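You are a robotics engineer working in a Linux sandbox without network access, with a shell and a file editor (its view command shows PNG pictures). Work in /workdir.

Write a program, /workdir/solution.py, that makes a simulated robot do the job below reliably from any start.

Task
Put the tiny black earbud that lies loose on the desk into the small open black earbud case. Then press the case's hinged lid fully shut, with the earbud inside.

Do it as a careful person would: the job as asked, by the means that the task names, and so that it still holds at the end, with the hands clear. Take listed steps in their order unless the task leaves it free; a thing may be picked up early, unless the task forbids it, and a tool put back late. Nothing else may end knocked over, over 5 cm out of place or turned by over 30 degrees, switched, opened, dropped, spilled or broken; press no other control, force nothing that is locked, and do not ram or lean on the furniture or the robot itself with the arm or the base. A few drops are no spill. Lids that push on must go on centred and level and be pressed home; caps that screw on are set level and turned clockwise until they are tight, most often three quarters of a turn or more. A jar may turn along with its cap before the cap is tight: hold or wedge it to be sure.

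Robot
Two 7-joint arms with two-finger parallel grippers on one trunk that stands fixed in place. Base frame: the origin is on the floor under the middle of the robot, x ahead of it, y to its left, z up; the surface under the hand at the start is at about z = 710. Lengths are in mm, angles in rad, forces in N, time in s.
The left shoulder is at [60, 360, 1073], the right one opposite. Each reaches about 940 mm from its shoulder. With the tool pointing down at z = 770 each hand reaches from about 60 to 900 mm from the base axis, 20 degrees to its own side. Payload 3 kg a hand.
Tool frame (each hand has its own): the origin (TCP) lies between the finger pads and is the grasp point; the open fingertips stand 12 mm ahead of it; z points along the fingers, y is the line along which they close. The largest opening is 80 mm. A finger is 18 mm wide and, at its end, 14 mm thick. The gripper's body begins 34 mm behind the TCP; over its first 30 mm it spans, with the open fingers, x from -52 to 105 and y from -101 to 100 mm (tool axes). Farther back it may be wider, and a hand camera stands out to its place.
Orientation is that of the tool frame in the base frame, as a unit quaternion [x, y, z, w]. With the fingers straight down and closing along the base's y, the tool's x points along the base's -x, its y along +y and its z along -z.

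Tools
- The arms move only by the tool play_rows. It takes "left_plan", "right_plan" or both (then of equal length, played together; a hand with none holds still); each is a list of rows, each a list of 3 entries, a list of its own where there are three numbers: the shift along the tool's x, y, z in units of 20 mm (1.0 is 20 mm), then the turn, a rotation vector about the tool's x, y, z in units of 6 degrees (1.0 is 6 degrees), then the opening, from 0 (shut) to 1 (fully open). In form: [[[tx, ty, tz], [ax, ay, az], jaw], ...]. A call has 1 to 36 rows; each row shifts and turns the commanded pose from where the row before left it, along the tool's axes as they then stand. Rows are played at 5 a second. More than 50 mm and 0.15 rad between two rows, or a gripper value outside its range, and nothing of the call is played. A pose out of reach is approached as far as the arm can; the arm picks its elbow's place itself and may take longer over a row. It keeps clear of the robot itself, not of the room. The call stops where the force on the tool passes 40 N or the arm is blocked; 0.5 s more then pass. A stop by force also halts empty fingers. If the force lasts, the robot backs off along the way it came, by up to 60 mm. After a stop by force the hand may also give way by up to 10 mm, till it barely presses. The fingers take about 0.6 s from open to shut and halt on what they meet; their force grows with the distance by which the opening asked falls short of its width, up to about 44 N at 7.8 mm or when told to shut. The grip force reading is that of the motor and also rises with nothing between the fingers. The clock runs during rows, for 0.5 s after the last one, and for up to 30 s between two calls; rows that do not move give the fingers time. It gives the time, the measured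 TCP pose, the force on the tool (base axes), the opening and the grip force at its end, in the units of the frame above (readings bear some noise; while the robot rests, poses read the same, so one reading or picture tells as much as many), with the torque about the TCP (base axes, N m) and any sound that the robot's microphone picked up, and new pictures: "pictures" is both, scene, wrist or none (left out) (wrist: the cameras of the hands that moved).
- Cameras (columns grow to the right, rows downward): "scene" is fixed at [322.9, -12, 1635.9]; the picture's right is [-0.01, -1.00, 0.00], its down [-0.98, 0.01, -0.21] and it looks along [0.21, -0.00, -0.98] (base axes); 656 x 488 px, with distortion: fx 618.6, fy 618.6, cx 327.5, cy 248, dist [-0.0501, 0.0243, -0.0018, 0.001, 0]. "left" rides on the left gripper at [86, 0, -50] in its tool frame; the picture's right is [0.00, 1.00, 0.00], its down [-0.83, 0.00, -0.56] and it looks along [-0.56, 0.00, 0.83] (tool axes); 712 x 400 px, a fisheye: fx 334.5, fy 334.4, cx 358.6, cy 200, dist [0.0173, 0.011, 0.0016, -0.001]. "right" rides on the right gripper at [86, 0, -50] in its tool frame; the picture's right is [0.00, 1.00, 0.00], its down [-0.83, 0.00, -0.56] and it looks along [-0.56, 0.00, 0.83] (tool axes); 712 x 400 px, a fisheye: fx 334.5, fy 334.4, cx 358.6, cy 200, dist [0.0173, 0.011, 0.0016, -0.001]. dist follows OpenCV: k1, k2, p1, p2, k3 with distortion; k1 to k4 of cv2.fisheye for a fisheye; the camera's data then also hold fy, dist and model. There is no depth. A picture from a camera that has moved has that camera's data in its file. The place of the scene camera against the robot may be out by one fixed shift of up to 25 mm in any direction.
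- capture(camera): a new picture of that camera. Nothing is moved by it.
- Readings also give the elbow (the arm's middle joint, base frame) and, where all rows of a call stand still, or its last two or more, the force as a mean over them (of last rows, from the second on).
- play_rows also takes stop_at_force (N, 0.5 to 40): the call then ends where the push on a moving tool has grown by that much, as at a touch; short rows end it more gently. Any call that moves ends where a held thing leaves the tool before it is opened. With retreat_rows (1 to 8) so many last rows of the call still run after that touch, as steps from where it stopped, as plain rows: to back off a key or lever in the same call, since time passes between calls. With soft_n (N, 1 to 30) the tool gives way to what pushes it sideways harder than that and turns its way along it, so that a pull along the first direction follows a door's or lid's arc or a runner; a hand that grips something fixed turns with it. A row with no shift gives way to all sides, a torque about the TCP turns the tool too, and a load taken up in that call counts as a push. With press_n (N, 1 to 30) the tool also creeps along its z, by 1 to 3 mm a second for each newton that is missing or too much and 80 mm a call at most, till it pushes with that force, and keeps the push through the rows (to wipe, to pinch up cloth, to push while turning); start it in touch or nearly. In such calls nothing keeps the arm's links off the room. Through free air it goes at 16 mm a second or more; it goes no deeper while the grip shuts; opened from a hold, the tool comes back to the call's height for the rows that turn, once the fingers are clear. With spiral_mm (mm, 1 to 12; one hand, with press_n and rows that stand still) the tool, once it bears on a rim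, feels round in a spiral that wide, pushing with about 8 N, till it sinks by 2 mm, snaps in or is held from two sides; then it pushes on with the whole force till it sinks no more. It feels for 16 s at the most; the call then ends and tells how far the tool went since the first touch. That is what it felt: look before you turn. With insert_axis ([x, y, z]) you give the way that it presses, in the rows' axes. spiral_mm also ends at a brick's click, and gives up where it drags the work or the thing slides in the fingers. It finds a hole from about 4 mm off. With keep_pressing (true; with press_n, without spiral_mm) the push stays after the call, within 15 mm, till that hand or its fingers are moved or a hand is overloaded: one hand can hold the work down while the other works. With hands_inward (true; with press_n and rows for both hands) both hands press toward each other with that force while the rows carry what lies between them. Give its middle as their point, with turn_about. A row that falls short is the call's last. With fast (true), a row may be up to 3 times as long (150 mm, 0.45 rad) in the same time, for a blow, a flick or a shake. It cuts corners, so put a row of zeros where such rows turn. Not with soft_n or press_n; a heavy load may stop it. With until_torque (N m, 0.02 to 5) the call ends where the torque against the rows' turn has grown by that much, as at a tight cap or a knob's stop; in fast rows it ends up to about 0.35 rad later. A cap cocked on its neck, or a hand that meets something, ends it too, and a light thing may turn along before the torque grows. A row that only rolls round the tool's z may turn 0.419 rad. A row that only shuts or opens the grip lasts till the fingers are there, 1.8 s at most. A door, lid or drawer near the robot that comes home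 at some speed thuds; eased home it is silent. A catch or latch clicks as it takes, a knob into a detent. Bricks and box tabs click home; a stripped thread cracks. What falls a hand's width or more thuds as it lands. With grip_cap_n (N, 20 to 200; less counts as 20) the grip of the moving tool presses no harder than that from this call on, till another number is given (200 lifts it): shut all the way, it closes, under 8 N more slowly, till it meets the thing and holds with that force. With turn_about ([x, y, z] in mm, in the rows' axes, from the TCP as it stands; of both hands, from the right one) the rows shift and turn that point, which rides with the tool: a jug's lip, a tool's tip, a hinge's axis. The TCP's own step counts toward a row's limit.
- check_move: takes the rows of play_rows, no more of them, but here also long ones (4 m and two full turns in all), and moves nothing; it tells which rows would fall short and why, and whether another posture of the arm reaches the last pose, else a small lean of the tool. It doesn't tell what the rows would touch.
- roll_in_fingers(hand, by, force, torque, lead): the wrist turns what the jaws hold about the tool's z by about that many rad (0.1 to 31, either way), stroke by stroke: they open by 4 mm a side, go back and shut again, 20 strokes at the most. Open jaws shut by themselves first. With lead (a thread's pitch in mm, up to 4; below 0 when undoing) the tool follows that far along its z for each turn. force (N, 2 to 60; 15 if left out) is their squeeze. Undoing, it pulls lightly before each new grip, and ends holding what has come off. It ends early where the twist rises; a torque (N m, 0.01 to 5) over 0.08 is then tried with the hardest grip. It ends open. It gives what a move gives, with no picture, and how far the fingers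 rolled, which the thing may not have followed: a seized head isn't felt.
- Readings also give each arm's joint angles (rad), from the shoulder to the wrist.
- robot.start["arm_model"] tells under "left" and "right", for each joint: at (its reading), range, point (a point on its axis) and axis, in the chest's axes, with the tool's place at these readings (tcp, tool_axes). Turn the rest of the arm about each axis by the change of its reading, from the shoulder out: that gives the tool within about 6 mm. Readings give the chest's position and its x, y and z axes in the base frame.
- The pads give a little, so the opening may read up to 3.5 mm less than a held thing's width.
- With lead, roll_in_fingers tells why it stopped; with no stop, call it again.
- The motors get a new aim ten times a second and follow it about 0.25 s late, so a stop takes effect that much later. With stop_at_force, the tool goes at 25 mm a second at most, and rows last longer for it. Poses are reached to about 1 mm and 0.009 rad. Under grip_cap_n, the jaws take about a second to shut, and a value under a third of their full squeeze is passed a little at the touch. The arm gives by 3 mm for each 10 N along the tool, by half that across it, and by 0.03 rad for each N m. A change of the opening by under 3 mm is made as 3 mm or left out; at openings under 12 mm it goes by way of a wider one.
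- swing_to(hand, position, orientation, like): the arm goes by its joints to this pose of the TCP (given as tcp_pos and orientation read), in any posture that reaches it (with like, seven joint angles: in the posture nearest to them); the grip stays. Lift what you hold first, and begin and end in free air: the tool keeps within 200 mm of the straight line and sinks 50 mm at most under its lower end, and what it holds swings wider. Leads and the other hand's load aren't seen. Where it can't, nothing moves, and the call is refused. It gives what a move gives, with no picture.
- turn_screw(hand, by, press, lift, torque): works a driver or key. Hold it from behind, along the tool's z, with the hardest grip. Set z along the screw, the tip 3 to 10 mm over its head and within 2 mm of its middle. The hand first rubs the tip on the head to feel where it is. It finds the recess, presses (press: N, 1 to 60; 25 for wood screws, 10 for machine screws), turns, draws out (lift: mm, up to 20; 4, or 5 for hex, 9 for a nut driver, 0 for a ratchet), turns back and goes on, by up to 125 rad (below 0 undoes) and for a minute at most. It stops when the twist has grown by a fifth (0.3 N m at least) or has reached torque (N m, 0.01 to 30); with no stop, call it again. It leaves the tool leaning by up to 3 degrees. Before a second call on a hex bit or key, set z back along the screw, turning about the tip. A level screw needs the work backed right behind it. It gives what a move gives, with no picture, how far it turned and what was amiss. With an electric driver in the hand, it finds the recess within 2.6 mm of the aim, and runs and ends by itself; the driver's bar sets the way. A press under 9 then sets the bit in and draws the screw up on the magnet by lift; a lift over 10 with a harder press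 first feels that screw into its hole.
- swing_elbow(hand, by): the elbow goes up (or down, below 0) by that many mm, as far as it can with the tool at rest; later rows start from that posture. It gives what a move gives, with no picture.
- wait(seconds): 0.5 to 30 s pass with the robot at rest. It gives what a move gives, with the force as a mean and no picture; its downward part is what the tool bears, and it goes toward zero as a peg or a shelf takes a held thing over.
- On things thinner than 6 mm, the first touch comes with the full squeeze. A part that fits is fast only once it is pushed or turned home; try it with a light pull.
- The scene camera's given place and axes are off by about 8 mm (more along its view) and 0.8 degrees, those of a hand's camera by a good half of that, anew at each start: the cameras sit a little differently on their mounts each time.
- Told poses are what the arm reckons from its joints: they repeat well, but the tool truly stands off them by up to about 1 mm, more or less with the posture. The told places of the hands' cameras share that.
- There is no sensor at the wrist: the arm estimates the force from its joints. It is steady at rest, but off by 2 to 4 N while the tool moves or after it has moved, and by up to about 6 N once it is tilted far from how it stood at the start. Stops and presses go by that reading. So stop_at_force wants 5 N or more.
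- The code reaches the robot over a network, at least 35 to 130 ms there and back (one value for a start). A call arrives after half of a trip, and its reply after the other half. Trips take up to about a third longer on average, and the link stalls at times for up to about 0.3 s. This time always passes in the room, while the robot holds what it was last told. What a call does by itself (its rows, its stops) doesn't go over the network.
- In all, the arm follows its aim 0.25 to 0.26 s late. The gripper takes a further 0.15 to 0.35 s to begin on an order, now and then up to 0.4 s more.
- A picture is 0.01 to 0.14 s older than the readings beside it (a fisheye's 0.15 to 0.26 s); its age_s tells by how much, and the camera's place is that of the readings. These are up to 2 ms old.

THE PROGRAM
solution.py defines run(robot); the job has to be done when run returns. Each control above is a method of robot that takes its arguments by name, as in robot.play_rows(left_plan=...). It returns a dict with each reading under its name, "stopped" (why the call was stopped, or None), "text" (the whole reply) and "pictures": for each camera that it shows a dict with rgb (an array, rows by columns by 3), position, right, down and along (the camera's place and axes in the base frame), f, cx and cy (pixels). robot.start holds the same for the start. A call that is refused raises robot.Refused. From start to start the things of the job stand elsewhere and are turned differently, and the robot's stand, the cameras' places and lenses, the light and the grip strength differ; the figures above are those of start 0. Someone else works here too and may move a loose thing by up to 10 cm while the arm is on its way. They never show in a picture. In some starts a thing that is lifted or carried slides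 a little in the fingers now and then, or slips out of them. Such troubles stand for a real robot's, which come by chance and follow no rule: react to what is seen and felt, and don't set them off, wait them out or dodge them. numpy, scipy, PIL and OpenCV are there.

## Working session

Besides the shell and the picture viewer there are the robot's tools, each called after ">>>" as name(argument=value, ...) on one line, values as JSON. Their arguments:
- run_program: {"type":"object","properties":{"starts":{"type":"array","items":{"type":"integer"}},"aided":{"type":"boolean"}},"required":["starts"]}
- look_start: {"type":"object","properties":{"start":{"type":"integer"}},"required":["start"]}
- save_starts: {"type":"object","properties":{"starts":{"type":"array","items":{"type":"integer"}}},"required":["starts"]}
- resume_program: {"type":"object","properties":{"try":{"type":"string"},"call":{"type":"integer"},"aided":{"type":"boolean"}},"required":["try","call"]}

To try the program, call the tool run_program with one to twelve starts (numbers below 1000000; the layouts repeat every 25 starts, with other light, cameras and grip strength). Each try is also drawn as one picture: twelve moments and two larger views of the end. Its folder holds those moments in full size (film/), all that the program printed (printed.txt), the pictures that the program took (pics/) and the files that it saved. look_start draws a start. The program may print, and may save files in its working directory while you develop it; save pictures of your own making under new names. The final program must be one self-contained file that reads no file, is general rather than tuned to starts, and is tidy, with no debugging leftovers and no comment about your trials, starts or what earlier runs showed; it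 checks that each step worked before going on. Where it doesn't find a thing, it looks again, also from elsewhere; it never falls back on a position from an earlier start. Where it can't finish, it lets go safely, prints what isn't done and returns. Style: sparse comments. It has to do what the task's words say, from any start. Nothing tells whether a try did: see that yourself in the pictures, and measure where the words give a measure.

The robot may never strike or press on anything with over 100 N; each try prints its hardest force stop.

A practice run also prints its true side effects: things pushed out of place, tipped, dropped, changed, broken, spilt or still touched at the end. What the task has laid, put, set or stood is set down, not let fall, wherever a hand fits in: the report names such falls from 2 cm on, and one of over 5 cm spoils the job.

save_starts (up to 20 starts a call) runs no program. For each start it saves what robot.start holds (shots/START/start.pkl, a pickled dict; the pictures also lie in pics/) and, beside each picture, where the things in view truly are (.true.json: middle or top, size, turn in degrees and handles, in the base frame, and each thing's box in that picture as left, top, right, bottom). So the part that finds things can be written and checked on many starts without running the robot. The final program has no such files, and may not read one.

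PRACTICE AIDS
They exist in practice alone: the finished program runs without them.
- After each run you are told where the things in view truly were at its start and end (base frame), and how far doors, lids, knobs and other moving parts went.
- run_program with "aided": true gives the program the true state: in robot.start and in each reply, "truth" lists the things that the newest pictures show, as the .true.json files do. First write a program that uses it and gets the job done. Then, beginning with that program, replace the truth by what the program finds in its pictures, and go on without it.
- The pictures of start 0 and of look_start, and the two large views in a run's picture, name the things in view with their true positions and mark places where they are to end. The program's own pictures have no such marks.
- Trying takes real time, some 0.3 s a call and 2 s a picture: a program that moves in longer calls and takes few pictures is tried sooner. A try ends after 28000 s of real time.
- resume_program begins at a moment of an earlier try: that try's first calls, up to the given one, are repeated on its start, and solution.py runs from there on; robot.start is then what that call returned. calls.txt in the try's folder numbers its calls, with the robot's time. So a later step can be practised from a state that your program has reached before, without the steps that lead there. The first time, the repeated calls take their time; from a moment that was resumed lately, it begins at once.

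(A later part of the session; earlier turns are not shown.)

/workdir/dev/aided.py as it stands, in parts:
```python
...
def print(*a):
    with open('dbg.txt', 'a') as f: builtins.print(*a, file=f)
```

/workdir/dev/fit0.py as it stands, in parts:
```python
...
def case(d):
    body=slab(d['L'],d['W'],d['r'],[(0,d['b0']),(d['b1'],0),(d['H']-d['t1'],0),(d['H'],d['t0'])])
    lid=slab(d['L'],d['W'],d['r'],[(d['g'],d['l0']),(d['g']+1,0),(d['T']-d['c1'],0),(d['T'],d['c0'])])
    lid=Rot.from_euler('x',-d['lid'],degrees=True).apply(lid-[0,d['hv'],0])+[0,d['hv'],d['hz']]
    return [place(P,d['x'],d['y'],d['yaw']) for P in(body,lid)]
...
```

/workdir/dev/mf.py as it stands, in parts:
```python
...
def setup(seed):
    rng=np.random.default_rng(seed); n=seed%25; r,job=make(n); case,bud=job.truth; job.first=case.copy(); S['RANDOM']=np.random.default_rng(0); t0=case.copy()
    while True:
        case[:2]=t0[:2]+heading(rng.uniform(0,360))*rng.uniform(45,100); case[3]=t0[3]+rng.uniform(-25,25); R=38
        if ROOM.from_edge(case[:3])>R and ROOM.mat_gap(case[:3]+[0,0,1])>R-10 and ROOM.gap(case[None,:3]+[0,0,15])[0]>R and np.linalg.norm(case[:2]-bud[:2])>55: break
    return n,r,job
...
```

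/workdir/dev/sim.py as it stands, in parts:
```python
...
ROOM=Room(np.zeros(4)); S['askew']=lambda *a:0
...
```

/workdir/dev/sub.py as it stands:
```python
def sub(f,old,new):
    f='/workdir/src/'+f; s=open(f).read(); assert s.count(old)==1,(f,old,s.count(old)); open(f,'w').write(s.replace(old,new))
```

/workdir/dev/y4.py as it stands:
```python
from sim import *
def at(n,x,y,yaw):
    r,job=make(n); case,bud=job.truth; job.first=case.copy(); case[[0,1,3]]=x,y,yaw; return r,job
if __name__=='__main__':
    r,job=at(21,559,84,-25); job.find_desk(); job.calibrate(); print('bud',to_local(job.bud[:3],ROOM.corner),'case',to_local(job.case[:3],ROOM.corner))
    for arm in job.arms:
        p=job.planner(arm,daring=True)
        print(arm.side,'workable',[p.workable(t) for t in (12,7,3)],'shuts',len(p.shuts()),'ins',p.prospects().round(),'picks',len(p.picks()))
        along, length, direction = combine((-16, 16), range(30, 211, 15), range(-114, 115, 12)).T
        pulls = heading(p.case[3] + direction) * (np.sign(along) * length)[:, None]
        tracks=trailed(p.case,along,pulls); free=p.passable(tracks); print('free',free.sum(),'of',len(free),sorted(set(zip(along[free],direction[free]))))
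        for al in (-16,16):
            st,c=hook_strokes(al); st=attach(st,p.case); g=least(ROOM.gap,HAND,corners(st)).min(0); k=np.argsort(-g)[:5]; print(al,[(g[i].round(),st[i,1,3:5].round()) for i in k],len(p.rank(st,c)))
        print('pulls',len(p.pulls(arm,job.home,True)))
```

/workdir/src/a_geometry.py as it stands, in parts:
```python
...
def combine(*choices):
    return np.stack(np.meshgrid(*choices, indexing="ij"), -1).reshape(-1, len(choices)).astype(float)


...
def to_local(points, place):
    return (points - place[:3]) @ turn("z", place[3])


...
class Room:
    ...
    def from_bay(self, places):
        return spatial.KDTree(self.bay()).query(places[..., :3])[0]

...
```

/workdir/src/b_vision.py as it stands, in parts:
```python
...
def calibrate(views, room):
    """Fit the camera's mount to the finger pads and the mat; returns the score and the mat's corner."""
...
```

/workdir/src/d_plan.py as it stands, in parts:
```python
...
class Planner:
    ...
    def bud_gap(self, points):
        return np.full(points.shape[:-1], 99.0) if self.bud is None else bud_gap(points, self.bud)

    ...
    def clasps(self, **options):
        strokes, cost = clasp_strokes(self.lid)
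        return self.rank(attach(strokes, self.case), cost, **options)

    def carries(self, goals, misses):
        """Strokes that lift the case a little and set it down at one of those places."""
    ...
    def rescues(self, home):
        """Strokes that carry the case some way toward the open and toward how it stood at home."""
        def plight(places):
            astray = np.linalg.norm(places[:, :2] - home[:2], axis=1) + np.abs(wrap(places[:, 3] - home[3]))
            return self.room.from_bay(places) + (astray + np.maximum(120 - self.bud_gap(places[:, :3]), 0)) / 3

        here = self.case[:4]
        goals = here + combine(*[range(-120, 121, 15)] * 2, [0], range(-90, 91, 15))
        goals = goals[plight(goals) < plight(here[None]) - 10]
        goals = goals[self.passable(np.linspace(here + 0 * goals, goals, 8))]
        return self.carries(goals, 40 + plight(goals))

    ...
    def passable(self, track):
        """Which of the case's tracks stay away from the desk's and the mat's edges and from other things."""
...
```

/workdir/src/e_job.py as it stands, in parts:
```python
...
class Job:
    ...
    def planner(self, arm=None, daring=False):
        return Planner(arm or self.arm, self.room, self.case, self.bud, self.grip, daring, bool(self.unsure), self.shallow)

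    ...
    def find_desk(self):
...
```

```bash
cd /workdir; cat src/e_job.py; cat dev/y9.py; cat dev/build.sh
```

```text
# ---------------------------------------------------------------- the job

class Job:
    # High above anything that can stand on a desk in front of the robot.
    FIRST_LOOKS = np.array([[420, -150, 1090, 90, 20, 80], [400, -100, 1090, 0, 10, 80], [400, -250, 1090, 45, 10, 80.0]])
    # The spot on the desk, the heading, the distance, the slant and the opening.
    OVERVIEWS = [([120, 110, 0], 0, 400, 14, 44), ([130, 130, 0], 90, 320, 34, 10), ([170, 220, 0], 10, 300, 50, 60),
                 ([260, 120, 0], 60, 260, 30, 60), ([150, -40, 0], 0, 280, 15, 60), ([60, 150, 0], 130, 260, 15, 60)]

    def __init__(self, robot):
        self.robot = robot
        self.arms = [Arm(robot, "right"), Arm(robot, "left")]
        self.room = self.case = self.home = self.bud = self.grip = self.way_back = None
        self.unsure = {"case", "earbud"}
        self.stowed = self.latched = self.cramped = self.ill_held = self.shallow = self.shaken = False
        self.picks = self.pulls = self.presses = self.regrips = self.false_alarms = 0
        self.glimpse = self.hunch = 0  # signs that the earbud is in the case: from pictures, from where it left the hand

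    # Getting about

    def planner(self, arm=None, daring=False):
        return Planner(arm or self.arm, self.room, self.case, self.bud, self.grip, daring, bool(self.unsure), self.shallow)

    def options(self, rank, arm):
        return rank(self.planner(arm)) or [(cost + 100, *rest) for cost, *rest in rank(self.planner(arm, daring=True))]

    def offers(self, rank, extra=lambda arm: 0):
        """Each hand that has strokes for a step, with them, the best first."""
        offers = [(arm, self.options(rank, arm)) for arm in self.arms if arm is self.arm or self.grip is None]
        return sorted((offer for offer in offers if offer[1]),
                      key=lambda offer: offer[1][0][0] + 8 * (offer[0] is not self.arm) + extra(offer[0]))

    def go(self, ranked):
        """Travel to the start of the best stroke that has a route; returns its entry, or None."""
        planner = self.planner()
        for entry in ranked:
            length = span(self.arm.pose, entry[1][0])
            routes = [(0, entry[1][:1])] if length < 12 else []
            for count, fair in ((0, 0), (2500, 1.7), (25000, 4)):
                if not routes or min(route[0] for route in routes) > fair * (length + 60):
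                    routes += filter(None, [planner.route(entry[1], count)])
            if routes:
                self.way_back = None
                self.arm.move(*min(routes, key=lambda route: route[0])[1], step=22)
                return entry
        return None

    def park(self):
        offsets = combine([0], [0], (0, -110, -220), range(-180, 180, 45), (0, -20, 20), [0])
        if not self.go(self.planner().rank(self.arm.home + offsets[:, None], span(0, offsets) / 25)):
            raise OutOfReach("no safe way to draw the hand back")

    def approach(self, what, thing, rank, offers=None):
        """Hover at the start of a stroke and make sure that the thing is still there; returns the entry's rest."""
        for arm, ranked in self.offers(rank) if offers is None else offers:
            if arm is not self.arm:
                self.park()
                self.arm = arm
                if not arm.calibrated:
                    self.calibrate()
                ranked = self.options(rank, arm)
            if entry := self.go(ranked):
                stroke = shifted(entry[1], np.broadcast_to(self.confirm(thing), entry[1][:, :3].shape))
                self.arm.move(stroke[0])
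                self.way_back = stroke[0]
                return stroke, *entry[2:]
        raise OutOfReach(f"no safe way to {what}")

    # Looking

    def look(self):
        self.arm.rest()
        picture = self.robot.capture(camera=self.arm.side)["pictures"][self.arm.side]
        return View(picture, *self.arm.measured(), self.arm.read("width"), self.arm.mount, self.grip is not None)

    def tour(self, outlooks):
        """A view from each of the outlooks that the hand can get to."""
        for *outlook, opening in outlooks:
            if self.go(self.planner().looks(*outlook, opening if self.grip is None else self.grip[1])):
                yield self.look()

    def overviews(self):
        return [(to_world(np.array(spot, float), self.room.corner), yaw + self.room.corner[3], *rest)
                for spot, yaw, *rest in self.OVERVIEWS]

    def find_desk(self):
        for arm in self.arms:
            arm.move(arm.home, step=35)
        views = []
        for pose, yaws in zip(self.FIRST_LOOKS, ([0], [0], range(-24, 25, 3))):
            self.arm.move(pose, step=35)
            views.append(self.look().mask(None))
            corner = sweep(views, desk_outline, combine(range(200, 800, 140), (-230, -90, 50), [DESK], yaws), 70, 5)[0]
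            if match(views, desk_outline, corner, NO_SHIFT, 5)[0] > 0.65:
                self.room = Room(corner)
                return
        raise Retry("the desk is not in view")

    def calibrate(self):
        views, score, corner = [], 0, None
        for view in self.tour(self.overviews()):
            views.append(view)
            if len(views) > 1:
                score, corner = calibrate(views, self.room)
            if score > 0.82:
                break
        if score < 0.6:
            raise Retry("the pictures don't fit the desk")
        if not any(arm.calibrated for arm in self.arms):
            self.room.corner = corner
        self.arm.calibrated = True
        self.search(views)

    def search(self, views):
        if "case" in self.unsure:
            case = find_case(views, self.room, self.case, self.latched)
            if case is None:
                return
            case[4] = np.clip(case[4], 0, LID_OPEN)
            self.case, self.home = case, case.copy() if self.home is None else self.home
            self.unsure.remove("case")
        if "earbud" in self.unsure:
            bud = find_bud(views, self.room, self.case)
            if bud is not None:
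                self.bud, self.hunch, self.glimpse = bud, 0, 0
                self.unsure.remove("earbud")
            elif self.picks:
                self.glimpse = max(self.glimpse, filled(views[-1], self.case))
                if self.hunch == 1 and self.glimpse > 0.6:
                    self.stowed, self.unsure = True, set()

    def survey(self):
        """Look for what may have moved: first where it was, then all over the desk."""
        last, yaw = self.case if "case" in self.unsure or self.bud is None else self.bud, self.arm.pose[3]
        if self.bud is None and self.grip is None and self.picks:
            yaw = self.case[3] + 90 + np.clip(wrap(yaw - self.case[3] - 90), -90, 90)  # not from behind the lid
        near = [] if last is None else [(last[:3], yaw, 190, 17, 60), (last[:3], yaw + 80, 230, 17, 60)]
        for view in self.tour(near + self.overviews()):
            self.search([view])
            if not self.unsure:
                return
        if self.unsure == {"earbud"} and self.glimpse + self.hunch > 0.64:  # it lies nowhere else
            self.stowed, self.unsure = True, set()
        else:
            raise Retry(f"the {min(self.unsure)} is nowhere to be seen")

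    def confirm(self, thing):
        """The slight shift by which the thing's place is corrected."""
        outline, place = (case_outline, self.case) if thing == "case" else (bud_outline, self.bud)
        score, rival, shift = slip(self.look().mask(self.room), outline, place)
        if score < 0.45 - 0.1 * self.false_alarms or rival > 0.17 + 0.1 * self.false_alarms:
            self.false_alarms += 1
            raise Retry(f"the {thing} is not seen where it was")
        self.false_alarms = 0
        place[:3] += shift
        return shift

    # Handling

    def lower(self, goal, short):
        """Go down gently; a touch up to that far short of the goal counts as arriving."""
        try:
            self.arm.move(goal, stop_at_force=9)
        except Retry:
            if self.arm.pose[2] > goal[2] + short:
                raise

    def trail(self, stroke, case):
        _, hook, end, way_out = stroke
        self.lower(hook, 1)
        self.way_back = None
        self.arm.move(end, way_out)
        self.case = case
        self.unsure.add("case")

    def carry(self, stroke):
        _, grip, *carry, way_out = stroke
        self.lower(grip, 2)
        if self.arm.squeeze() < grip[5] / 4:
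            raise Retry("the case is not between the fingers")
        self.way_back = None
        self.arm.move(*carry[:-1])
        self.set_down(opened(carry[-1], min(grip[5] - 3, 77)), 12)
        self.case[:4] = np.r_[to_world(to_local(self.case[:3], grip), carry[-1]), self.case[3] + carry[-1][3] - grip[3]]
        self.unsure.add("case")
        self.arm.move(way_out)

    def pull(self, worker, needed=True):
        """Bring the case into the open: with one finger in it or, if that can't be done, by its lid."""
        def rank(planner):
            return planner.pulls(worker, self.home, needed) or (planner.rescues(self.home) if needed else [])

        if self.pulls > 5:
            raise OutOfReach("moving the case makes no room")
        stroke, *place = self.approach("bring the case out", "case", rank)
        self.pulls += 1
        (self.trail if place else self.carry)(stroke, *place)

    def pick(self, offers):
        (hover, goal), = self.approach("grip the earbud", "earbud", Planner.picks, offers)
        self.lower(goal, 2)
        width = self.arm.squeeze()
        if not 9 < width < 23:
            raise Retry("the earbud is not between the fingers")
        self.grip, self.bud, self.picks = (goal[4], round(width)), None, self.picks + 1
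        self.arm.move(opened(hover, width))
        self.ill_held = width > 19 or self.picks < 3 and askew(self.look(), goal[4]) > 0.6

    def stranded(self):
        return not any(self.planner(arm).returnable(self.home) for arm in self.arms)

    def fetch(self):
        """Pick the earbud up, once the same hand can get at the case."""
        cramped, self.cramped = self.cramped or self.stranded(), False
        roomy = {arm: not cramped and self.planner(arm).workable(12) for arm in self.arms}
        offers = self.offers(Planner.picks, lambda arm: 60 * (not roomy[arm]))
        worker = offers[0][0] if offers else self.arm
        if roomy[worker] if offers else bud_gap(self.case[:3], self.bud) > 130:
            return self.pick(offers)
        try:
            self.pull(worker, needed=cramped or not offers or not self.planner(worker).workable(TIGHT))
        except OutOfReach:
            self.pick([offer for offer in self.offers(Planner.picks) if self.planner(offer[0]).workable(GRAZING)])

    def set_down(self, goal, short):
        self.lower(goal, short)
        if self.arm.read("width") < 8:
            raise Retry("nothing is between the fingers")
        self.arm.release(max(self.arm.read("width"), goal[5] - 2) + RELEASE)
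        return self.arm.pose[5]

    def insert(self, offers):
        (hover, goal), = self.approach("put the earbud in", "case", Planner.inserts, offers)
        self.ill_held = self.shallow = True  # if it meets the rim: grip anew, and don't go as deep again
        opening = self.set_down(goal, self.case[2] + CASE_RIM - 6 + tip_drop(goal[4]) - goal[2])
        self.grip, self.shallow, self.hunch, self.unsure = None, False, 1, {"case", "earbud"}
        self.arm.move(opened(hover, opening))

    def lay_down(self):
        """Set the earbud back on the desk; returns whether there was a way to."""
        if entry := self.go(self.planner().lays()):
            self.way_back, goal = entry[1]
            opening = self.set_down(goal, 10)
            self.grip, self.bud, self.unsure = None, np.r_[goal[:2], DESK, goal[3]], {"case", "earbud"}
            self.arm.move(opened(self.way_back, opening))
        return bool(entry)

    def deliver(self):
        """Put the earbud in, or lay it down where a better grip can be had."""
        offers = self.offers(Planner.inserts)
        cost = offers[0][1][0][0] if offers else BARRED
        poor = self.ill_held or cost > self.planner().prospects()[PITCHES > -30].min() + REGRIP * self.picks
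        if (poor and self.picks < 5 or self.picks < 2 and self.stranded()) and self.lay_down():
            return
        try:
            self.insert(offers)
        except OutOfReach:
            self.cramped = True
            if not self.lay_down():
                raise

    def feel(self, pose):
        """Come down on a surface expected at this pose; returns how much higher it lies."""
        self.arm.move(raised(pose, 3), step=4, hold=2)
        unloaded = self.arm.read("ft_force")[2]
        for depth in np.arange(0, 5, 0.8):
            self.arm.move(raised(pose, -depth), step=1.5, hold=2)
            rise = self.arm.read("tcp_pos")[2] - pose[2]
            if rise + depth > 1 and self.arm.read("ft_force")[2] - unloaded > 2.5:
                return rise
        raise Retry("the finger did not meet the lid")

    def shut(self):
        stroke, = self.approach("shut the lid", "case", Planner.shuts)
        self.arm.clicked = False
        if self.case[4] > UPRIGHT:
            arc = riding(stroke[0], self.case, LEANING)
            arc = raised(arc, self.feel(arc[0]))
            arc[:, 2] -= np.interp(np.linspace(self.case[4], LEANING, len(arc)), [55, 68, 78], [0.8, 1.5, 2.6])
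            self.arm.move(arc[0], hold=2)
            self.arm.move(*arc, step=2)
            self.case[4] = LEANING
        else:
            arc = riding(stroke[0], self.case, 0)
            self.presses += 1
            self.arm.move(raised(arc[0], 3), *raised(arc, -1), raised(arc[-1], -1.5 - self.presses), step=3, hold=2)
            self.latched, self.case[4] = self.case[4] == 0, 0  # a lid that was home already makes no sound
        self.arm.move(stroke[-1])
        self.latched |= self.arm.clicked
        self.unsure.add("case")

    def close(self):
        if self.presses > 4:
            raise OutOfReach("the lid does not stay down")
        try:
            self.shut()
        except OutOfReach:
            if self.case[4] < 85:
                raise
            self.pull(self.arm)

    def put_back(self):
        try:
            self.carry(*self.approach("put the case back", "case", lambda planner: planner.returns(self.home)))
        except OutOfReach:
            if self.regrips > 1:
                raise
            self.regrips += 1
            self.carry(*self.approach("put the case back", "case", lambda planner: planner.rescues(self.home)))

    def recover(self):
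        """Let go of anything but a well held earbud, back out, and trust no place."""
        self.shaken, way_back, self.way_back = False, self.way_back, None
        self.arm.rest()
        width = self.arm.read("width")
        if self.arm.squeezing and (self.grip is None or width < 8):
            self.grip, self.hunch = None, 0.15 * (np.linalg.norm(self.arm.pose[:2] - self.case[:2]) < 45)
            self.arm.release(min(width + 10, 80))
        if self.grip is None or not self.ill_held:
            self.unsure |= {"case"} if self.stowed or self.grip else {"case", "earbud"}
        if way_back is None:
            way_back = dipping(self.arm.pose[None], max(DESK + 48 - self.arm.pose[2], 0))[0, 0]
        self.arm.move(opened(way_back, self.arm.pose[5]))

    # What comes next

    def left_to_do(self):
        astray = self.case is not None and stray(self.case, self.home) > 0.86
        steps = [(not self.stowed, "the earbud is not in the case", self.fetch if self.grip is None else self.deliver),
                 (not self.latched or self.case[4] > AJAR, "the lid is not shut", self.close),
                 (astray, "the case is out of its place", self.put_back)]
        return [step[1:] for step in steps if step[0]]

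    def next_step(self):
        needs = [(self.shaken, self.recover), (self.room is None, self.find_desk),
                 (not self.arm.calibrated, self.calibrate), (self.unsure, self.survey)]
        return next(iter([step for needed, step in needs if needed] + [step for _, step in self.left_to_do()]), None)

    def work(self):
        patience = 70
        while patience > 0 and (step := self.next_step()):
            patience -= 1
            try:
                step()
            except Retry as trouble:
                print(f"Trying again: {trouble}.")
                self.shaken, self.cramped = True, isinstance(trouble, OutOfReach)
                patience -= 8 if self.cramped else 1

    def leave(self):
        """Set down whatever is held and clear the hand."""
        for _ in range(3):
            try:
                if self.shaken:
                    self.recover()
                if self.grip is None or self.lay_down():
                    return self.room and self.park()
            except Retry:
                self.shaken = True
        print("Not done: the hand is not drawn back.")


def run(robot):
    job = Job(robot)
    job.work()
    job.leave()
    lacking = [text for text, _ in job.left_to_do()]
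    print(f"Not done: {'; '.join(lacking)}." if lacking else "Done: the earbud is in the case and the lid is shut.")
"""Full offline runs on given hard places: python y9.py 521 502 2005 ..."""
from y4 import *
from mf import setup
import io,contextlib,traceback
REAL={521:(21,559,84,-25),502:(2,636,35,25),508:(8,602,170,0)}
_shut=Job.shut
def shut(s):
    up=s.case[4]>UPRIGHT; _shut(s)
    if up: s.case[:2]+=heading(s.case[3]+90)*s.rng.uniform(2,13); s.case[3]+=s.rng.normal()*7
Job.shut=shut
for k in map(int,sys.argv[1:]):
    r,job=at(*REAL[k]) if k in REAL else setup(k)[1:]; job.rng=np.random.default_rng(k)
    print(k,to_local(job.truth[0][:3],ROOM.corner)[:2].round(),'%.0f'%wrap(job.truth[0][3]),end=' | '); out=io.StringIO()
    try:
        with contextlib.redirect_stdout(out): report(k%25,r,job)
    except Exception: print(traceback.format_exc()[-600:])
    L=out.getvalue().splitlines(); print(L[-1] if L else '',*sorted(set(l[14:] for l in L[:-1])),flush=True)
#!/bin/bash
cd /workdir
case $1 in
 aided) cat src/a_geometry.py src/c_arm.py src/d_plan.py src/e_job.py dev/aided.py > solution.py;;
 rec) cat src/a_geometry.py src/b_vision.py src/c_arm.py src/d_plan.py src/e_job.py dev/rec.py > solution.py;;
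 inject) cat src/a_geometry.py src/b_vision.py src/c_arm.py src/d_plan.py src/e_job.py dev/rec.py dev/inject.py > solution.py;;
 final) cat src/a_geometry.py src/b_vision.py src/c_arm.py src/d_plan.py src/e_job.py > solution.py;;
esac
wc -l solution.py
```

```bash
cd /workdir; cat dev/sim.py; cat src/c_arm.py
```

```text
"""Offline run of the job on a kinematic stand-in: python sim.py 0 1 2 ..."""
from fake import *
import itertools
OFF={0:(0,0),1:(0,0),2:(-50,-50),3:(0,50),4:(50,-50),5:(300,0),6:(0,50),7:(0,50),8:(50,0),9:(-100,0),10:(-50,0),11:(0,0),12:(-50,-50),13:(-50,50),14:(-250,-50),15:(-100,-100),16:(100,0),17:(-200,0),18:(0,50),19:(-200,100),20:(0,50),21:(-200,0),22:(-50,50),23:(0,0),24:(0,-50)}
S=load(['src/a_geometry.py','src/b_vision.py','src/c_arm.py','src/d_plan.py','src/e_job.py']); globals().update({k:v for k,v in S.items() if k not in('load','__name__')})
np.set_printoptions(suppress=True,precision=1,linewidth=200)
ROOM=Room(np.zeros(4)); S['askew']=lambda *a:0
class Bot(Fake):
    def play_rows(s,left_plan=None,right_plan=None,**kw):
        h='left' if left_plan else 'right'; a=s.arms[h]; p,R=s.pose[h]; q=np.array([s.state[h+'_joint angles']],float)
        for t,w,jaw in left_plan or right_plan:
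            assert np.linalg.norm(t)*20<=50 and np.radians(np.linalg.norm(w)*6)<=.15,(t,w)
            s.rows+=1; p=p+R@t*20; R=R@Rot.from_rotvec(np.array(w)*6,degrees=True).as_matrix()
            for _ in range(12):
                tcp,ax,P,A=a.chain(q); J=np.concatenate([np.cross(A,tcp-P)/1000,A],-1)[:,0].T
                e=np.r_[(p-tcp[0])/1000,Rot.from_matrix(R@ax[0].T).as_rotvec()]
                if np.abs(e).max()<1e-4: break
                d=J.T@np.linalg.solve(J@J.T+1e-4*np.eye(6),e); q=q+d/max(np.abs(d).max()/0.15,1)
            s.margin=min(s.margin,np.minimum(q-a.limits[:,0],a.limits[:,1]-q).min())
            width=jaw*80 or (s.held if s.job.arm.squeezing else 0); s.state[h+'_width']=width
            s.trace.append((h,np.r_[p,np.degrees(np.arctan2(-R[0,1],R[1,1])),np.degrees(np.arctan2(R[2,0],-R[2,2])),width],s.job.grip is not None))
        s.pose[h]=p,R; s.state.update({h+'_tcp_pos':p,h+'_orientation':Rot.from_matrix(R).as_quat(),h+'_joint angles':q[0]})
        return dict(s.reply(),text='heard: click' if s.job.case is not None and s.job.case[4]<=UPRIGHT else '')
class Sim(Job):
    def find_desk(s):
        for arm in s.arms: arm.move(arm.home,step=35)
        s.arm.move(s.FIRST_LOOKS[0],step=35); s.room=ROOM
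    def calibrate(s):
        if not s.arm.calibrated:
            list(itertools.islice(s.tour(s.overviews()),2)); s.arm.calibrated=True; s.search(None)
    def look(s): return None
    def search(s,views):
        if s.bud is not None and s.picks: s.bud[3]=s.bud[3]
        if s.case is None: s.case,s.bud=s.truth; s.home=s.case.copy() if s.first is None else s.first
        if s.hunch==1: s.stowed=True
        s.unsure=set()
    def confirm(s,thing): return np.zeros(3)
    def feel(s,pose): return 0.
    def carry(s,stroke):
        s.robot.held={80:63,58:33,30:11}[round(stroke[1,5])]; Job.carry(s,stroke)
        if s.case[4]>90 and stroke[1,5]<40: s.case[4]=90
    def lay_down(s): s.notes.append('LAY'); return Job.lay_down(s)
    def approach(s,what,thing,*a):
        s.robot.held=15
        r=Job.approach(s,what,thing,*a); g=r[0][1]; name={4:'draw',6:'carry'}[len(r[0])] if 'the case' in what else what.split()[0]
        room=least(s.room.gap,HAND,between(r[0],5)).min()
        s.notes.append('%s%s[p%.0f r%.0f%s]'%(name,'L'*(s.arm.side=='left'),g[4],room,' fall%.0f tilt%.0f ac%.0f y%.0f'%(placed(held_bud(s.grip[0]),g)[:,2].min()-s.case[2]-CASE_FLOOR,g[4]-s.grip[0],to_local(placed(held_bud(s.grip[0]),g).mean(0),s.case)[1],wrap(g[3]-s.case[3])) if what=='put the earbud in' else ' o%.0f d%.0f'%(g[5],wrap(g[3]-s.bud[3],90)) if name=='grip' else ' %.0fmm'%np.linalg.norm(r[0][2,:2]-g[:2]) if name=='draw' else ' lid%.0f o%.0f %.0fmm %.0fdeg'%(s.case[4],g[5],np.linalg.norm(r[0][4,:2]-g[:2]),r[0][4,3]-g[3]) if name=='carry' else ''))
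        return r
def make(n):
    st,T=layout(n); r=Bot(S,st,T); job=r.job=Sim(r); job.notes=[]; job.first=None; ROOM.corner=np.array([442.5+OFF[n%25][0],-92.5+OFF[n%25][1],710,0.])
    c,b=T['earbud case'],T['earbud']; job.truth=np.array([*c['centre'][:2],710,c['yaw'],100.]),np.array([*b['centre'][:2],710,b['yaw']],float); return r,job
def report(n,r,job):
    t=time.time(); job.work(); job.leave(); P=np.array([p for h,p,_ in r.trace]); Z=[p[2]-710 for _,p,l in r.trace if l]
    print(n,'FAIL' if job.left_to_do() else 'ok','room %.0f'%least(ROOM.gap,HAND,P).min(),'j %.2f'%r.margin,'rows',r.rows,'laden',len(Z),'z%.0f'%max(Z or [0]),'stray %.2f'%stray(job.case,job.home),'t%.0f'%(time.time()-t),*job.notes,flush=True)
if __name__=='__main__':
    for n in map(int,sys.argv[1:]): report(n,*make(n))

# ---------------------------------------------------------------- one arm

class Arm:
    def __init__(self, robot, side):
        self.robot, self.side = robot, side
        model = robot.start["arm_model"][side]
        chest, origin = np.array(robot.start["chest axes"]), np.array(robot.start["chest position"])
        self.zero, self.limits = np.array(model["at"]), np.array(model["range"])
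        self.pivots, self.axes = np.array(model["point"]) @ chest + origin, unit(np.array(model["axis"]) @ chest)
        self.tcp, self.tool = np.array(model["tcp"]) @ chest + origin, (np.array(model["tool_axes"]) @ chest).T
        self.home = np.array([390, 440 if side == "left" else -440, 1080, 0, 0, 80.0])
        self.mount = np.zeros(6)
        self.calibrated = self.squeezing = self.clicked = False
        self.reply = robot.start
        self.pose = np.zeros(6)
        self.resync()

    def receive(self, reply):
        self.reply = reply
        self.clicked |= any(line.startswith("heard") and "click" in line for line in reply["text"].splitlines())

    def read(self, name):
        return np.array(self.reply[f"{self.side}_{name}"], float)

    def measured(self):
        return self.read("tcp_pos"), Rotation.from_quat(self.read("orientation")).as_matrix()

    def resync(self):
        self.aim = position, axes = self.measured()
        yaw = np.degrees(np.arctan2(-axes[0, 1], axes[1, 1]))
        pitch = np.degrees(np.arctan2(axes[2, 0], -axes[2, 2]))
        self.pose = np.r_[position, self.pose[3] + wrap(yaw - self.pose[3]), pitch, self.read("width")]

    def play(self, poses, hold=0, **options):
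        """One row for each pose; a stop raises Retry."""
        poses = list(poses) + [poses[-1]] * hold
        for first in range(0, len(poses), 36):
            rows = []
            for pose in poses[first:first + 36]:
                (position, axes), self.aim, self.pose = self.aim, (pose[:3], tool_axes(pose)), pose
                twist = Rotation.from_matrix(axes.T @ self.aim[1]).as_rotvec(degrees=True)
                jaw = 0.0 if self.squeezing else float(np.clip(pose[5] / 80, 0, 1))
                rows.append([((pose[:3] - position) @ axes / 20).tolist(), (twist / 6).tolist(), jaw])
            try:
                self.receive(self.robot.play_rows(**{f"{self.side}_plan": rows}, **options))
            except self.robot.Refused as refusal:
                self.resync()
                raise Retry(f"a move was refused: {refusal}")
            if self.reply["stopped"] or "now the measured one" in self.reply["text"]:
                self.resync()
                raise Retry(f"the arm stopped: {self.reply['stopped']}")

    def move(self, *path, step=8.0, **options):
        poses = []
        for goal in path:
            start = poses[-1] if poses else self.pose
            if span(start, goal) > 0.01 or not poses:
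                poses += [*between(np.array([start, goal]), step), goal]
        self.play(poses, **options)

    def rest(self):
        self.receive(self.robot.wait(seconds=0.5))

    def squeeze(self):
        self.squeezing = True
        self.play([self.pose], hold=9, grip_cap_n=20)
        self.pose = opened(self.pose, self.read("width"))
        return self.pose[5]

    def release(self, opening):
        self.squeezing = False
        self.play([opened(self.pose, opening)], hold=4)

    def unwrapped(self, strokes):
        """The strokes with their yaw in the turn that suits the last joint."""
        way = np.sign(self.axes[6] @ self.tool[:, 2])
        middle = self.pose[3] + way * np.degrees(self.read("joint angles")[6] - self.limits[6].mean())
        strokes = strokes.copy()
        strokes[..., 3] += middle + wrap(strokes[:, :1, 3] - middle) - strokes[:, :1, 3]
        return strokes

    def within_reach(self, poses):
        """A quick test: whether the wrist can lie within an arm's length of the shoulder."""
        along = tool_axes(poses)[..., 2]
        offset = poses[..., :3] - 207 * along - self.pivots[0]
        ahead = (offset * along).sum(-1)
        return np.hypot(np.linalg.norm(offset - ahead[..., None] * along, axis=-1) - 88, ahead) < 716

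    def chain(self, joints):
        axes, shift = np.tile(np.eye(3), (len(joints), 1, 1)), np.zeros((len(joints), 3))
        pivots, hinges = [], []
        for pivot, axis, angle in zip(self.pivots, self.axes, (joints - self.zero).T):
            pivots.append(axes @ pivot + shift)
            hinges.append(axes @ axis)
            axes = axes @ Rotation.from_rotvec(np.outer(angle, axis)).as_matrix()
            shift = pivots[-1] - axes @ pivot
        return axes @ self.tcp + shift, axes @ self.tool, np.array(pivots), np.array(hinges)

    def foresee(self, room, path, jump=False):
        """The joint travel left (rad; below 0 out of reach) and the links' gap, step by step along paths.

        The arm is moved as its controller would. With jump, the way to a path's first pose doesn't count.
        """
        path = np.concatenate([np.broadcast_to(self.pose, path[:1].shape), path])
        joints = np.tile(self.read("joint angles"), (path.shape[1], 1))
        low, high = self.limits.T.copy()
        low[3] = 0.6  # the arm is stretched out near this elbow angle
        slack, gaps = [], []
        lead = len(between(path[:2], 25)) - 1 if jump else 0
        for poses in between(path, 25):
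            for sweep in range(5):
                tcp, axes, pivots, hinges = self.chain(joints)
                twist = Rotation.from_matrix(tool_axes(poses) @ np.swapaxes(axes, 1, 2)).as_rotvec()
                error = np.c_[(poses[:, :3] - tcp) / 1000, twist]
                jacobian = np.concatenate([np.cross(hinges, tcp - pivots) / 1000, hinges], -1).transpose(1, 2, 0)
                square = jacobian @ np.swapaxes(jacobian, 1, 2) + 1e-5 * np.eye(6)
                change = (np.swapaxes(jacobian, 1, 2) @ np.linalg.solve(square, error[..., None]))[..., 0]
                joints = joints + change / np.maximum(np.abs(change).max(1, keepdims=True) / 0.3, 1)
                if sweep and np.mean(np.abs(error).max(1) < 0.02) > 0.9:
                    break
            elbow, wrist, offset = pivots[3], pivots[4], hinges[5] * 78
            links = np.array([wrist, wrist + offset, wrist + offset + 0.25 * (elbow - wrist), (wrist + elbow) / 2, elbow])
            gaps.append(np.minimum(room.gap(links), links[..., 2] - DESK).min(0) - LINK_RADIUS)
            slack.append(np.where(np.abs(error).max(1) > 0.02, -1, np.minimum(joints - low, high - joints).min(1) - 0.1))
        return np.array([slack[lead:], gaps[lead:]])
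```

```bash
cd /workdir/dev; export OMP_NUM_THREADS=1; (timeout 550 python y9.py 2105 2020 > /tmp/a.txt 2>&1 &) ; timeout 550 python y9.py 2118 > /tmp/b.txt 2>&1; sleep 20; cat /tmp/a.txt /tmp/b.txt
```

```text
2105 [151.  66.] 89 | 5 FAIL room 57 j 0.34 rows 127 laden 0 z0 stray 1.05 t77 no safe way to grip the earbud.
2118 [108. 253.] 145 | 18 FAIL room 23 j 0.29 rows 135 laden 0 z0 stray 1.72 t88 no safe way to grip the earbud.
```

```bash
cd /workdir; cat src/a_geometry.py
```

```text
"""Put the loose earbud into its open case, then press the lid shut.

Lengths are in mm and angles in degrees. The place of a thing is [x, y, z, yaw], with the lid's
angle added for the case. A hand pose is [x, y, z, yaw, pitch, opening].
"""
import functools

import cv2
import numpy as np
from scipy import ndimage, optimize, sparse, spatial
from scipy.spatial.transform import Rotation

DESK = 710.0
MAT = 4.0

CASE_HALF = np.array([32.65, 17.65])
CASE_CORNER, CASE_WALL, CASE_FLOOR, CASE_RIM = 14.0, 2.4, 3.5, 20.0
HINGE = np.array([0.0, 17.2, CASE_RIM])
LID, LID_LENGTH, LID_OPEN = 12.3, 36.0, 100.0
UPRIGHT, LEANING = 58, 48  # a lid that stands steeper than the first is drawn over to the second
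AJAR = 20  # up to this angle, a picture doesn't tell the lid from a shut one
BUD_RADIUS, BUD_HEIGHT = 9.0, 12.0

PITCHES = np.arange(-48, 49, 6)
RELEASE = 5.0  # the jaws open by this much to let go inside the case
ROOMY, TIGHT, GRAZING = 22.0, 7.0, 3.0  # distances from the furniture: wanted, usual least, last resort

SPAN = np.array([1, 1, 1, 2.7, 3, 0.3])
REGRIP, BARRED = 35, 1e6  # costs, as the planner counts them
RANDOM = np.random.default_rng(0)


class Retry(Exception):
    """A step did not work; look again and start it anew."""


class OutOfReach(Retry):
    """The working hand has no safe way to do a step."""


# ---------------------------------------------------------------- geometry

def unit(v):
    return v / np.linalg.norm(v, axis=-1, keepdims=True)


def wrap(angle, period=360):
    return (angle + period / 2) % period - period / 2


def combine(*choices):
    return np.stack(np.meshgrid(*choices, indexing="ij"), -1).reshape(-1, len(choices)).astype(float)


def heading(angle):
    return np.stack([np.cos(np.radians(angle)), np.sin(np.radians(angle))], -1)


def turn(axis, angle):
    c, s = heading(angle)
    return np.array([[c, -s, 0], [s, c, 0], [0, 0, 1]] if axis == "z" else [[1, 0, 0], [0, c, -s], [0, s, c]])


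def to_world(points, place):
    return points @ turn("z", place[3]).T + place[:3]


def to_local(points, place):
    return (points - place[:3]) @ turn("z", place[3])


def attach(poses, place):
    """Poses given in a thing's frame, in the base frame."""
    return np.concatenate([to_world(poses[..., :3], place), poses[..., 3:] + [place[3], 0, 0]], -1)


def tool_axes(pose):
    yaw, pitch = np.radians(pose[..., 3]), np.radians(pose[..., 4])
    c, s, level, lean = np.cos(yaw), np.sin(yaw), np.cos(pitch), np.sin(pitch)
    columns = ([-c * level, -s * level, lean], [-s, c, 0 * c], [-c * lean, -s * lean, -level])
    return np.stack([np.stack(column, -1) for column in columns], -1)


def shifted(poses, by):
    return poses + np.concatenate([by, np.zeros_like(by)], -1)


def raised(poses, by):
    return poses + [0, 0, by, 0, 0, 0]


def opened(poses, opening):
    return poses * [1, 1, 1, 1, 1, 0] + [0, 0, 0, 0, 0, opening]


def span(a, b):
    """About how far the hand's outer parts go between two poses."""
    return np.linalg.norm((b - a) * SPAN, axis=-1)


def between(path, step):
    """Evenly spaced poses along the path or paths, without the first."""
    legs = [np.linspace(a, b, int(span(a, b).max(initial=0) // step) + 2)[1:] for a, b in zip(path[:-1], path[1:])]
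    return np.concatenate([np.asarray(path)[:0], *legs])


def box_points(low, high, step):
    points = combine(*(np.linspace(a, b, int((b - a) / step) + 2) for a, b in zip(low, high)))
    return points[((points == low) | (points == high)).any(1)]


def circle(radius, z, count):
    angle = np.linspace(0, 2 * np.pi, count, endpoint=False)
    return np.c_[radius * np.cos(angle), radius * np.sin(angle), np.full(count, z)]


def box_gap(points, low, high, corner=0.0):
    """Signed distance from a box whose upright edges are rounded."""
    x, y, z = np.moveaxis(np.maximum(np.subtract(low, points), np.subtract(points, high)), -1, 0)
    return edge_gap(edge_gap(x + corner, y + corner) - corner, z)


def rod_gap(points, a, b, radius, far_radius=None):
    length = np.linalg.norm(np.subtract(b, a))
    offset = points - a
    along = offset @ np.subtract(b, a) / length
    across = np.sqrt(np.maximum((offset ** 2).sum(-1) - along ** 2, 0))
    across -= np.interp(along, [0, length], [radius, far_radius or radius])
    return edge_gap(across, np.maximum(-along, along - length))


def edge_gap(a, b):
    return np.hypot(np.maximum(a, 0), np.maximum(b, 0)) + np.minimum(np.maximum(a, b), 0)


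def lid_gap(points, case):
    shut = (to_local(points, case) - HINGE) @ turn("x", -case[4]) + HINGE
    return box_gap(shut, [-CASE_HALF[0], HINGE[1] - LID_LENGTH, CASE_RIM], [*CASE_HALF, CASE_RIM + LID], CASE_CORNER)


def case_gap(points, case):
    gap = np.linalg.norm(points - case[:3], axis=-1) - 75
    near = gap < 30
    local, inner = to_local(points[near], case), CASE_HALF - CASE_WALL
    body = np.maximum(box_gap(local, [*-CASE_HALF, 0], [*CASE_HALF, CASE_RIM], CASE_CORNER),
                      -box_gap(local, [*-inner, CASE_FLOOR], [*inner, 99], CASE_CORNER - CASE_WALL))
    gap[near] = np.minimum(body, lid_gap(points[near], case))
    return gap


def bud_gap(points, bud):
    return rod_gap(points, bud[:3], bud[:3] + [0, 0, BUD_HEIGHT], BUD_RADIUS)


# ---------------------------------------------------------------- the hand's shape, in the tool frame

def marked(points, side):
    """Points with a fourth entry: 1 or -1 on a finger, 0 where they don't move with the jaws."""
    return np.c_[points * [1, side or 1, 1], np.full(len(points), side)]


FINGER_TIP = box_points([-8.75, 0, -4.6], [8.75, 14.3, 12], 4.5)
FINGER_LINK = np.array([(x, 12 + out * 10 + y, -4.6 - back) for x, y, back, out in
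                        ((x, y, back, min(back / 16.4, 1)) for x, y, back in
                         box_points([-10.5, -4, 3], [10.5, 4.5, 29], 7))])
FINGERS = np.vstack([marked(part, side) for side in (1, -1) for part in (FINGER_TIP, FINGER_LINK)])
TIP_SKIN = np.vstack([marked(box_points([-8.75, 0, -4.6], [8.75, 14.3, 12], 0.8), side) for side in (1, -1)])
WRIST_BULGE = np.array([(x * (1 + (y + 26) / 210), y, z) for x, y, z in box_points([-42, -91, -158], [42, -26, -110], 22)])
PALM = marked(np.vstack([
    box_points([-22, -103, -118], [22, 102, -34], 17),
    box_points([-53, -17, -85], [-30, 17, -47], 18),
    box_points([72, -15, -85], [106, 15, -50], 18),
    WRIST_BULGE,
    np.linspace([25, 0, -103], [75, 0, -80], 5),
    circle(33, -95, 10),
    *(circle(46, z, 14) for z in range(-110, -300, -22))]), 0)
HAND = np.vstack([FINGERS, PALM])
LINK_RADIUS = 59.0
CAMERA, SIGHT = np.array([86, 0, -50]), np.array([-0.56, 0, 0.83])


def placed(shape, poses):
    axes = np.swapaxes(tool_axes(poses), -1, -2)
    spread = shape[:, 3:] * (poses[..., None, 5:] / 2 * axes[..., 1:2, :])
    return shape[:, :3] @ axes + spread + poses[..., None, :3]


def least(gap, shape, poses):
    """The smallest gap of any point of the shape, for each pose."""
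    flat = poses.reshape(-1, 6)
    gaps = [gap(placed(shape, flat[i:i + 200])).min(1) for i in range(0, len(flat), 200)]
    return np.concatenate(gaps or [[]]).reshape(poses.shape[:-1])


def tip_drop(pitch):
    """How far the lowest corner of a finger lies under the TCP."""
    return 12 * np.cos(np.radians(pitch)) + 8.75 * np.abs(np.sin(np.radians(pitch)))


def held_bud(pitch):
    """The earbud's points in the tool frame after a grip at that pitch."""
    points = np.vstack([circle(BUD_RADIUS - inset, z, 8) for z, inset in ((0, 2), (3, 0.5), (9, 0.5), (BUD_HEIGHT, 2))])
    return marked((points - [0, 0, 1.5 + tip_drop(pitch)]) @ tool_axes(np.array([0, 0, 0, 0, pitch])), 0)


# ---------------------------------------------------------------- the workstation

class Room:
    """The desk and what stands on it, laid out from the near left corner of its mat."""

    FRONT, LEFT, MAT_DEPTH = -4.5, 397.5, 338.5
    MIC = np.array([121.5, 216.5, 149.5])
    MIC_AXIS = np.array([-0.385, -0.894, -0.232])
    CELL, FIRST_CELL = 8.0, np.array([-400, -480, -10])

    def __init__(self, corner):
        self.corner = corner
        cells = np.moveaxis(np.indices((135, 150, 85)), 0, -1) * self.CELL + self.FIRST_CELL
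        self.field = np.array([self.furniture(layer) for layer in cells], np.float32)

    def furniture(self, p):
        mic, axis = self.MIC, self.MIC_AXIS
        return np.min([
            rod_gap(p, mic + 77 * axis, mic - 65 * axis, 28),
            rod_gap(p, mic - 60 * axis, mic - 130 * axis, 20),
            rod_gap(p, [157, 310, 178], [258, 357, 174], 19),  # the microphone's boom
            rod_gap(p, [33, 325, 90], [248, 352, 115], 15),
            rod_gap(p, [33, 325, 0], [33, 325, 110], 20),
            rod_gap(p, [248, 352, 90], [248, 352, 195], 20),
            box_gap(p, [-18, 285, -20], [65, 361, 20]),
            rod_gap(p, [318.5, 98.5, 0], [318.5, 98.5, 172], 30, 40),  # tumbler
            box_gap(p, [160, 385, -20], [255, 570, 192]),  # headset
            box_gap(p, [2, -600, -20], [228, -162, 28]),  # keyboard
            box_gap(p, [342, -900, -20], [800, 22, 165]),  # phone, monitors and their riser
            box_gap(p, [362, -900, -20], [800, 152, 100]),
            box_gap(p, [447, -900, 220], [800, 158, 700]),
            box_gap(p, [455, 220, -20], [800, 370, 280])], 0)  # lamp

    def gap(self, points):
        cells = np.moveaxis((to_local(points, self.corner) - self.FIRST_CELL) / self.CELL, -1, 0)
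        return ndimage.map_coordinates(self.field, cells, order=1, mode="nearest", prefilter=False)

    def mat_gap(self, points):
        return box_gap(to_local(points, self.corner), [0, -900, -400], [self.MAT_DEPTH, 0, MAT], 8)

    def ground_gap(self, points):
        """Distance from the desk top, the mat and the robot's own shelf."""
        gap = points[..., 2] - DESK
        low = gap < 60
        desk = edge_gap(gap[low], -3 - self.from_edge(points[low]))
        shelf = box_gap(points[low], [-500, -900, 0], [185, 900, 742])
        gap[low] = np.min([desk, self.mat_gap(points[low]), shelf], 0)
        return gap

    def sky(self, places):
        """How much room there is above the places."""
        return self.gap(places[:, None, :3] + np.outer([70, 110, 150, 190], [0, 0, 1])).min(1)

    def bay(self, sky=62):
        """Points of the bare desk with that much room above them."""
        points = to_world(combine(range(40, 180, 10), range(45, 200, 10), [0]), self.corner)
        return points[self.sky(points) > sky]

    def from_bay(self, places):
        return spatial.KDTree(self.bay()).query(places[..., :3])[0]

    def from_mat_edge(self, points):
        return np.abs(self.mat_gap(points * [1, 1, 0] + [0, 0, DESK - 200]))

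    def level(self, points):
        return DESK + MAT * (self.mat_gap(points * [1, 1, 0] + [0, 0, DESK]) < 0)

    def from_edge(self, points):
        local = to_local(points, self.corner)
        return np.minimum(local[..., 0] - self.FRONT, self.LEFT - local[..., 1])
```

```bash
cd /workdir/dev; cat /tmp/a.txt; pkill -f y9.py; export OMP_NUM_THREADS=1; python - <<'E'
from sub import sub
sub('d_plan.py', "return self.room.from_bay(places) + (astray + np.maximum(120 - self.bud_gap(places[:, :3]), 0)) / 3", "return self.room.from_bay(places) + astray / 2 + np.maximum(120 - self.bud_gap(places[:, :3]), 0) / 4")
sub('d_plan.py', "plight(here[None]) - 10]", "plight(here[None]) - 8]")
E
(timeout 550 python y9.py 2105 521 > /tmp/a.txt 2>&1 &) ; timeout 550 python y9.py 2118 502 > /tmp/b.txt 2>&1; sleep 30; cat /tmp/a.txt /tmp/b.txt
```

```text
2105 [151.  66.] 89 | 5 FAIL room 57 j 0.34 rows 127 laden 0 z0 stray 1.05 t77 no safe way to grip the earbud.
2105 [151.  66.] 89 | 5 ok room 5 j 0.11 rows 609 laden 32 z79 stray 0.52 t68 carry[p72 r20 lid100 o80 59mm 15deg] draw[p-30 r73 30mm] gripL[p-30 r5 o80 d-15] putL[p-24 r16 fall18 tilt6 ac-0 y-90] shutL[p42 r22] shutL[p-12 r25] carryL[p36 r29 lid0 o80 25mm 3deg]
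2118 [108. 253.] 145 | 18 FAIL room 23 j 0.29 rows 135 laden 0 z0 stray 1.72 t114 no safe way to grip the earbud.
502 [244. 178.] 25 | 2 ok room 8 j 0.21 rows 588 laden 55 z47 stray 0.70 t56 carry[p12 r8 lid100 o80 15mm 0deg] draw[p0 r12 90mm] grip[p-30 r19 o80 d10] LAY grip[p0 r22 o46 d-6] put[p0 r22 fall11 tilt0 ac0 y100] shut[p0 r34] shut[p0 r29] carry[p0 r17 lid0 o80 6mm -12deg]
```

```bash
cd /workdir/dev; cat /tmp/a.txt; export OMP_NUM_THREADS=1; cat > z1.py <<'E'
from y4 import *
from mf import setup
k=int(sys.argv[1])
r,job=setup(k)[1:]
job.find_desk(); job.calibrate()
print(job.case,job.home,job.bud, to_local(job.home[:3],ROOM.corner), to_local(job.bud[:3],ROOM.corner))
for arm in job.arms:
  for daring in (False,True):
    p=job.planner(arm,daring)
    cl=p.clasps(count=9999)
    print(arm.side,daring,'clasps',len(cl))
    if not cl: continue
    here=p.case[:4]
    goals = here + combine(*[range(-120, 121, 15)] * 2, [0], range(-90, 91, 15))
    goals = goals[p.passable(np.linspace(here + 0 * goals, goals, 8))]
    print(len(goals), ROOM.from_bay(here))
    res=p.carries(goals, ROOM.from_bay(goals))
    for c,s in res: print(c, s[1], s[4]-s[1])
E
timeout 500 python z1.py 2118
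```

```text
2105 [151.  66.] 89 | 5 ok room 5 j 0.11 rows 609 laden 32 z79 stray 0.52 t68 carry[p72 r20 lid100 o80 59mm 15deg] draw[p-30 r73 30mm] gripL[p-30 r5 o80 d-15] putL[p-24 r16 fall18 tilt6 ac-0 y-90] shutL[p42 r22] shutL[p-12 r25] carryL[p36 r29 lid0 o80 25mm 3deg]
[550.6 210.8 710.  144.8 100. ] [485. 155. 710. 155. 100.] [646.  55. 710. -61.] [ 42.5 197.5   0. ] [203.5  97.5   0. ]
right False clasps 0
right True clasps 0
left False clasps 0
left True clasps 0
```

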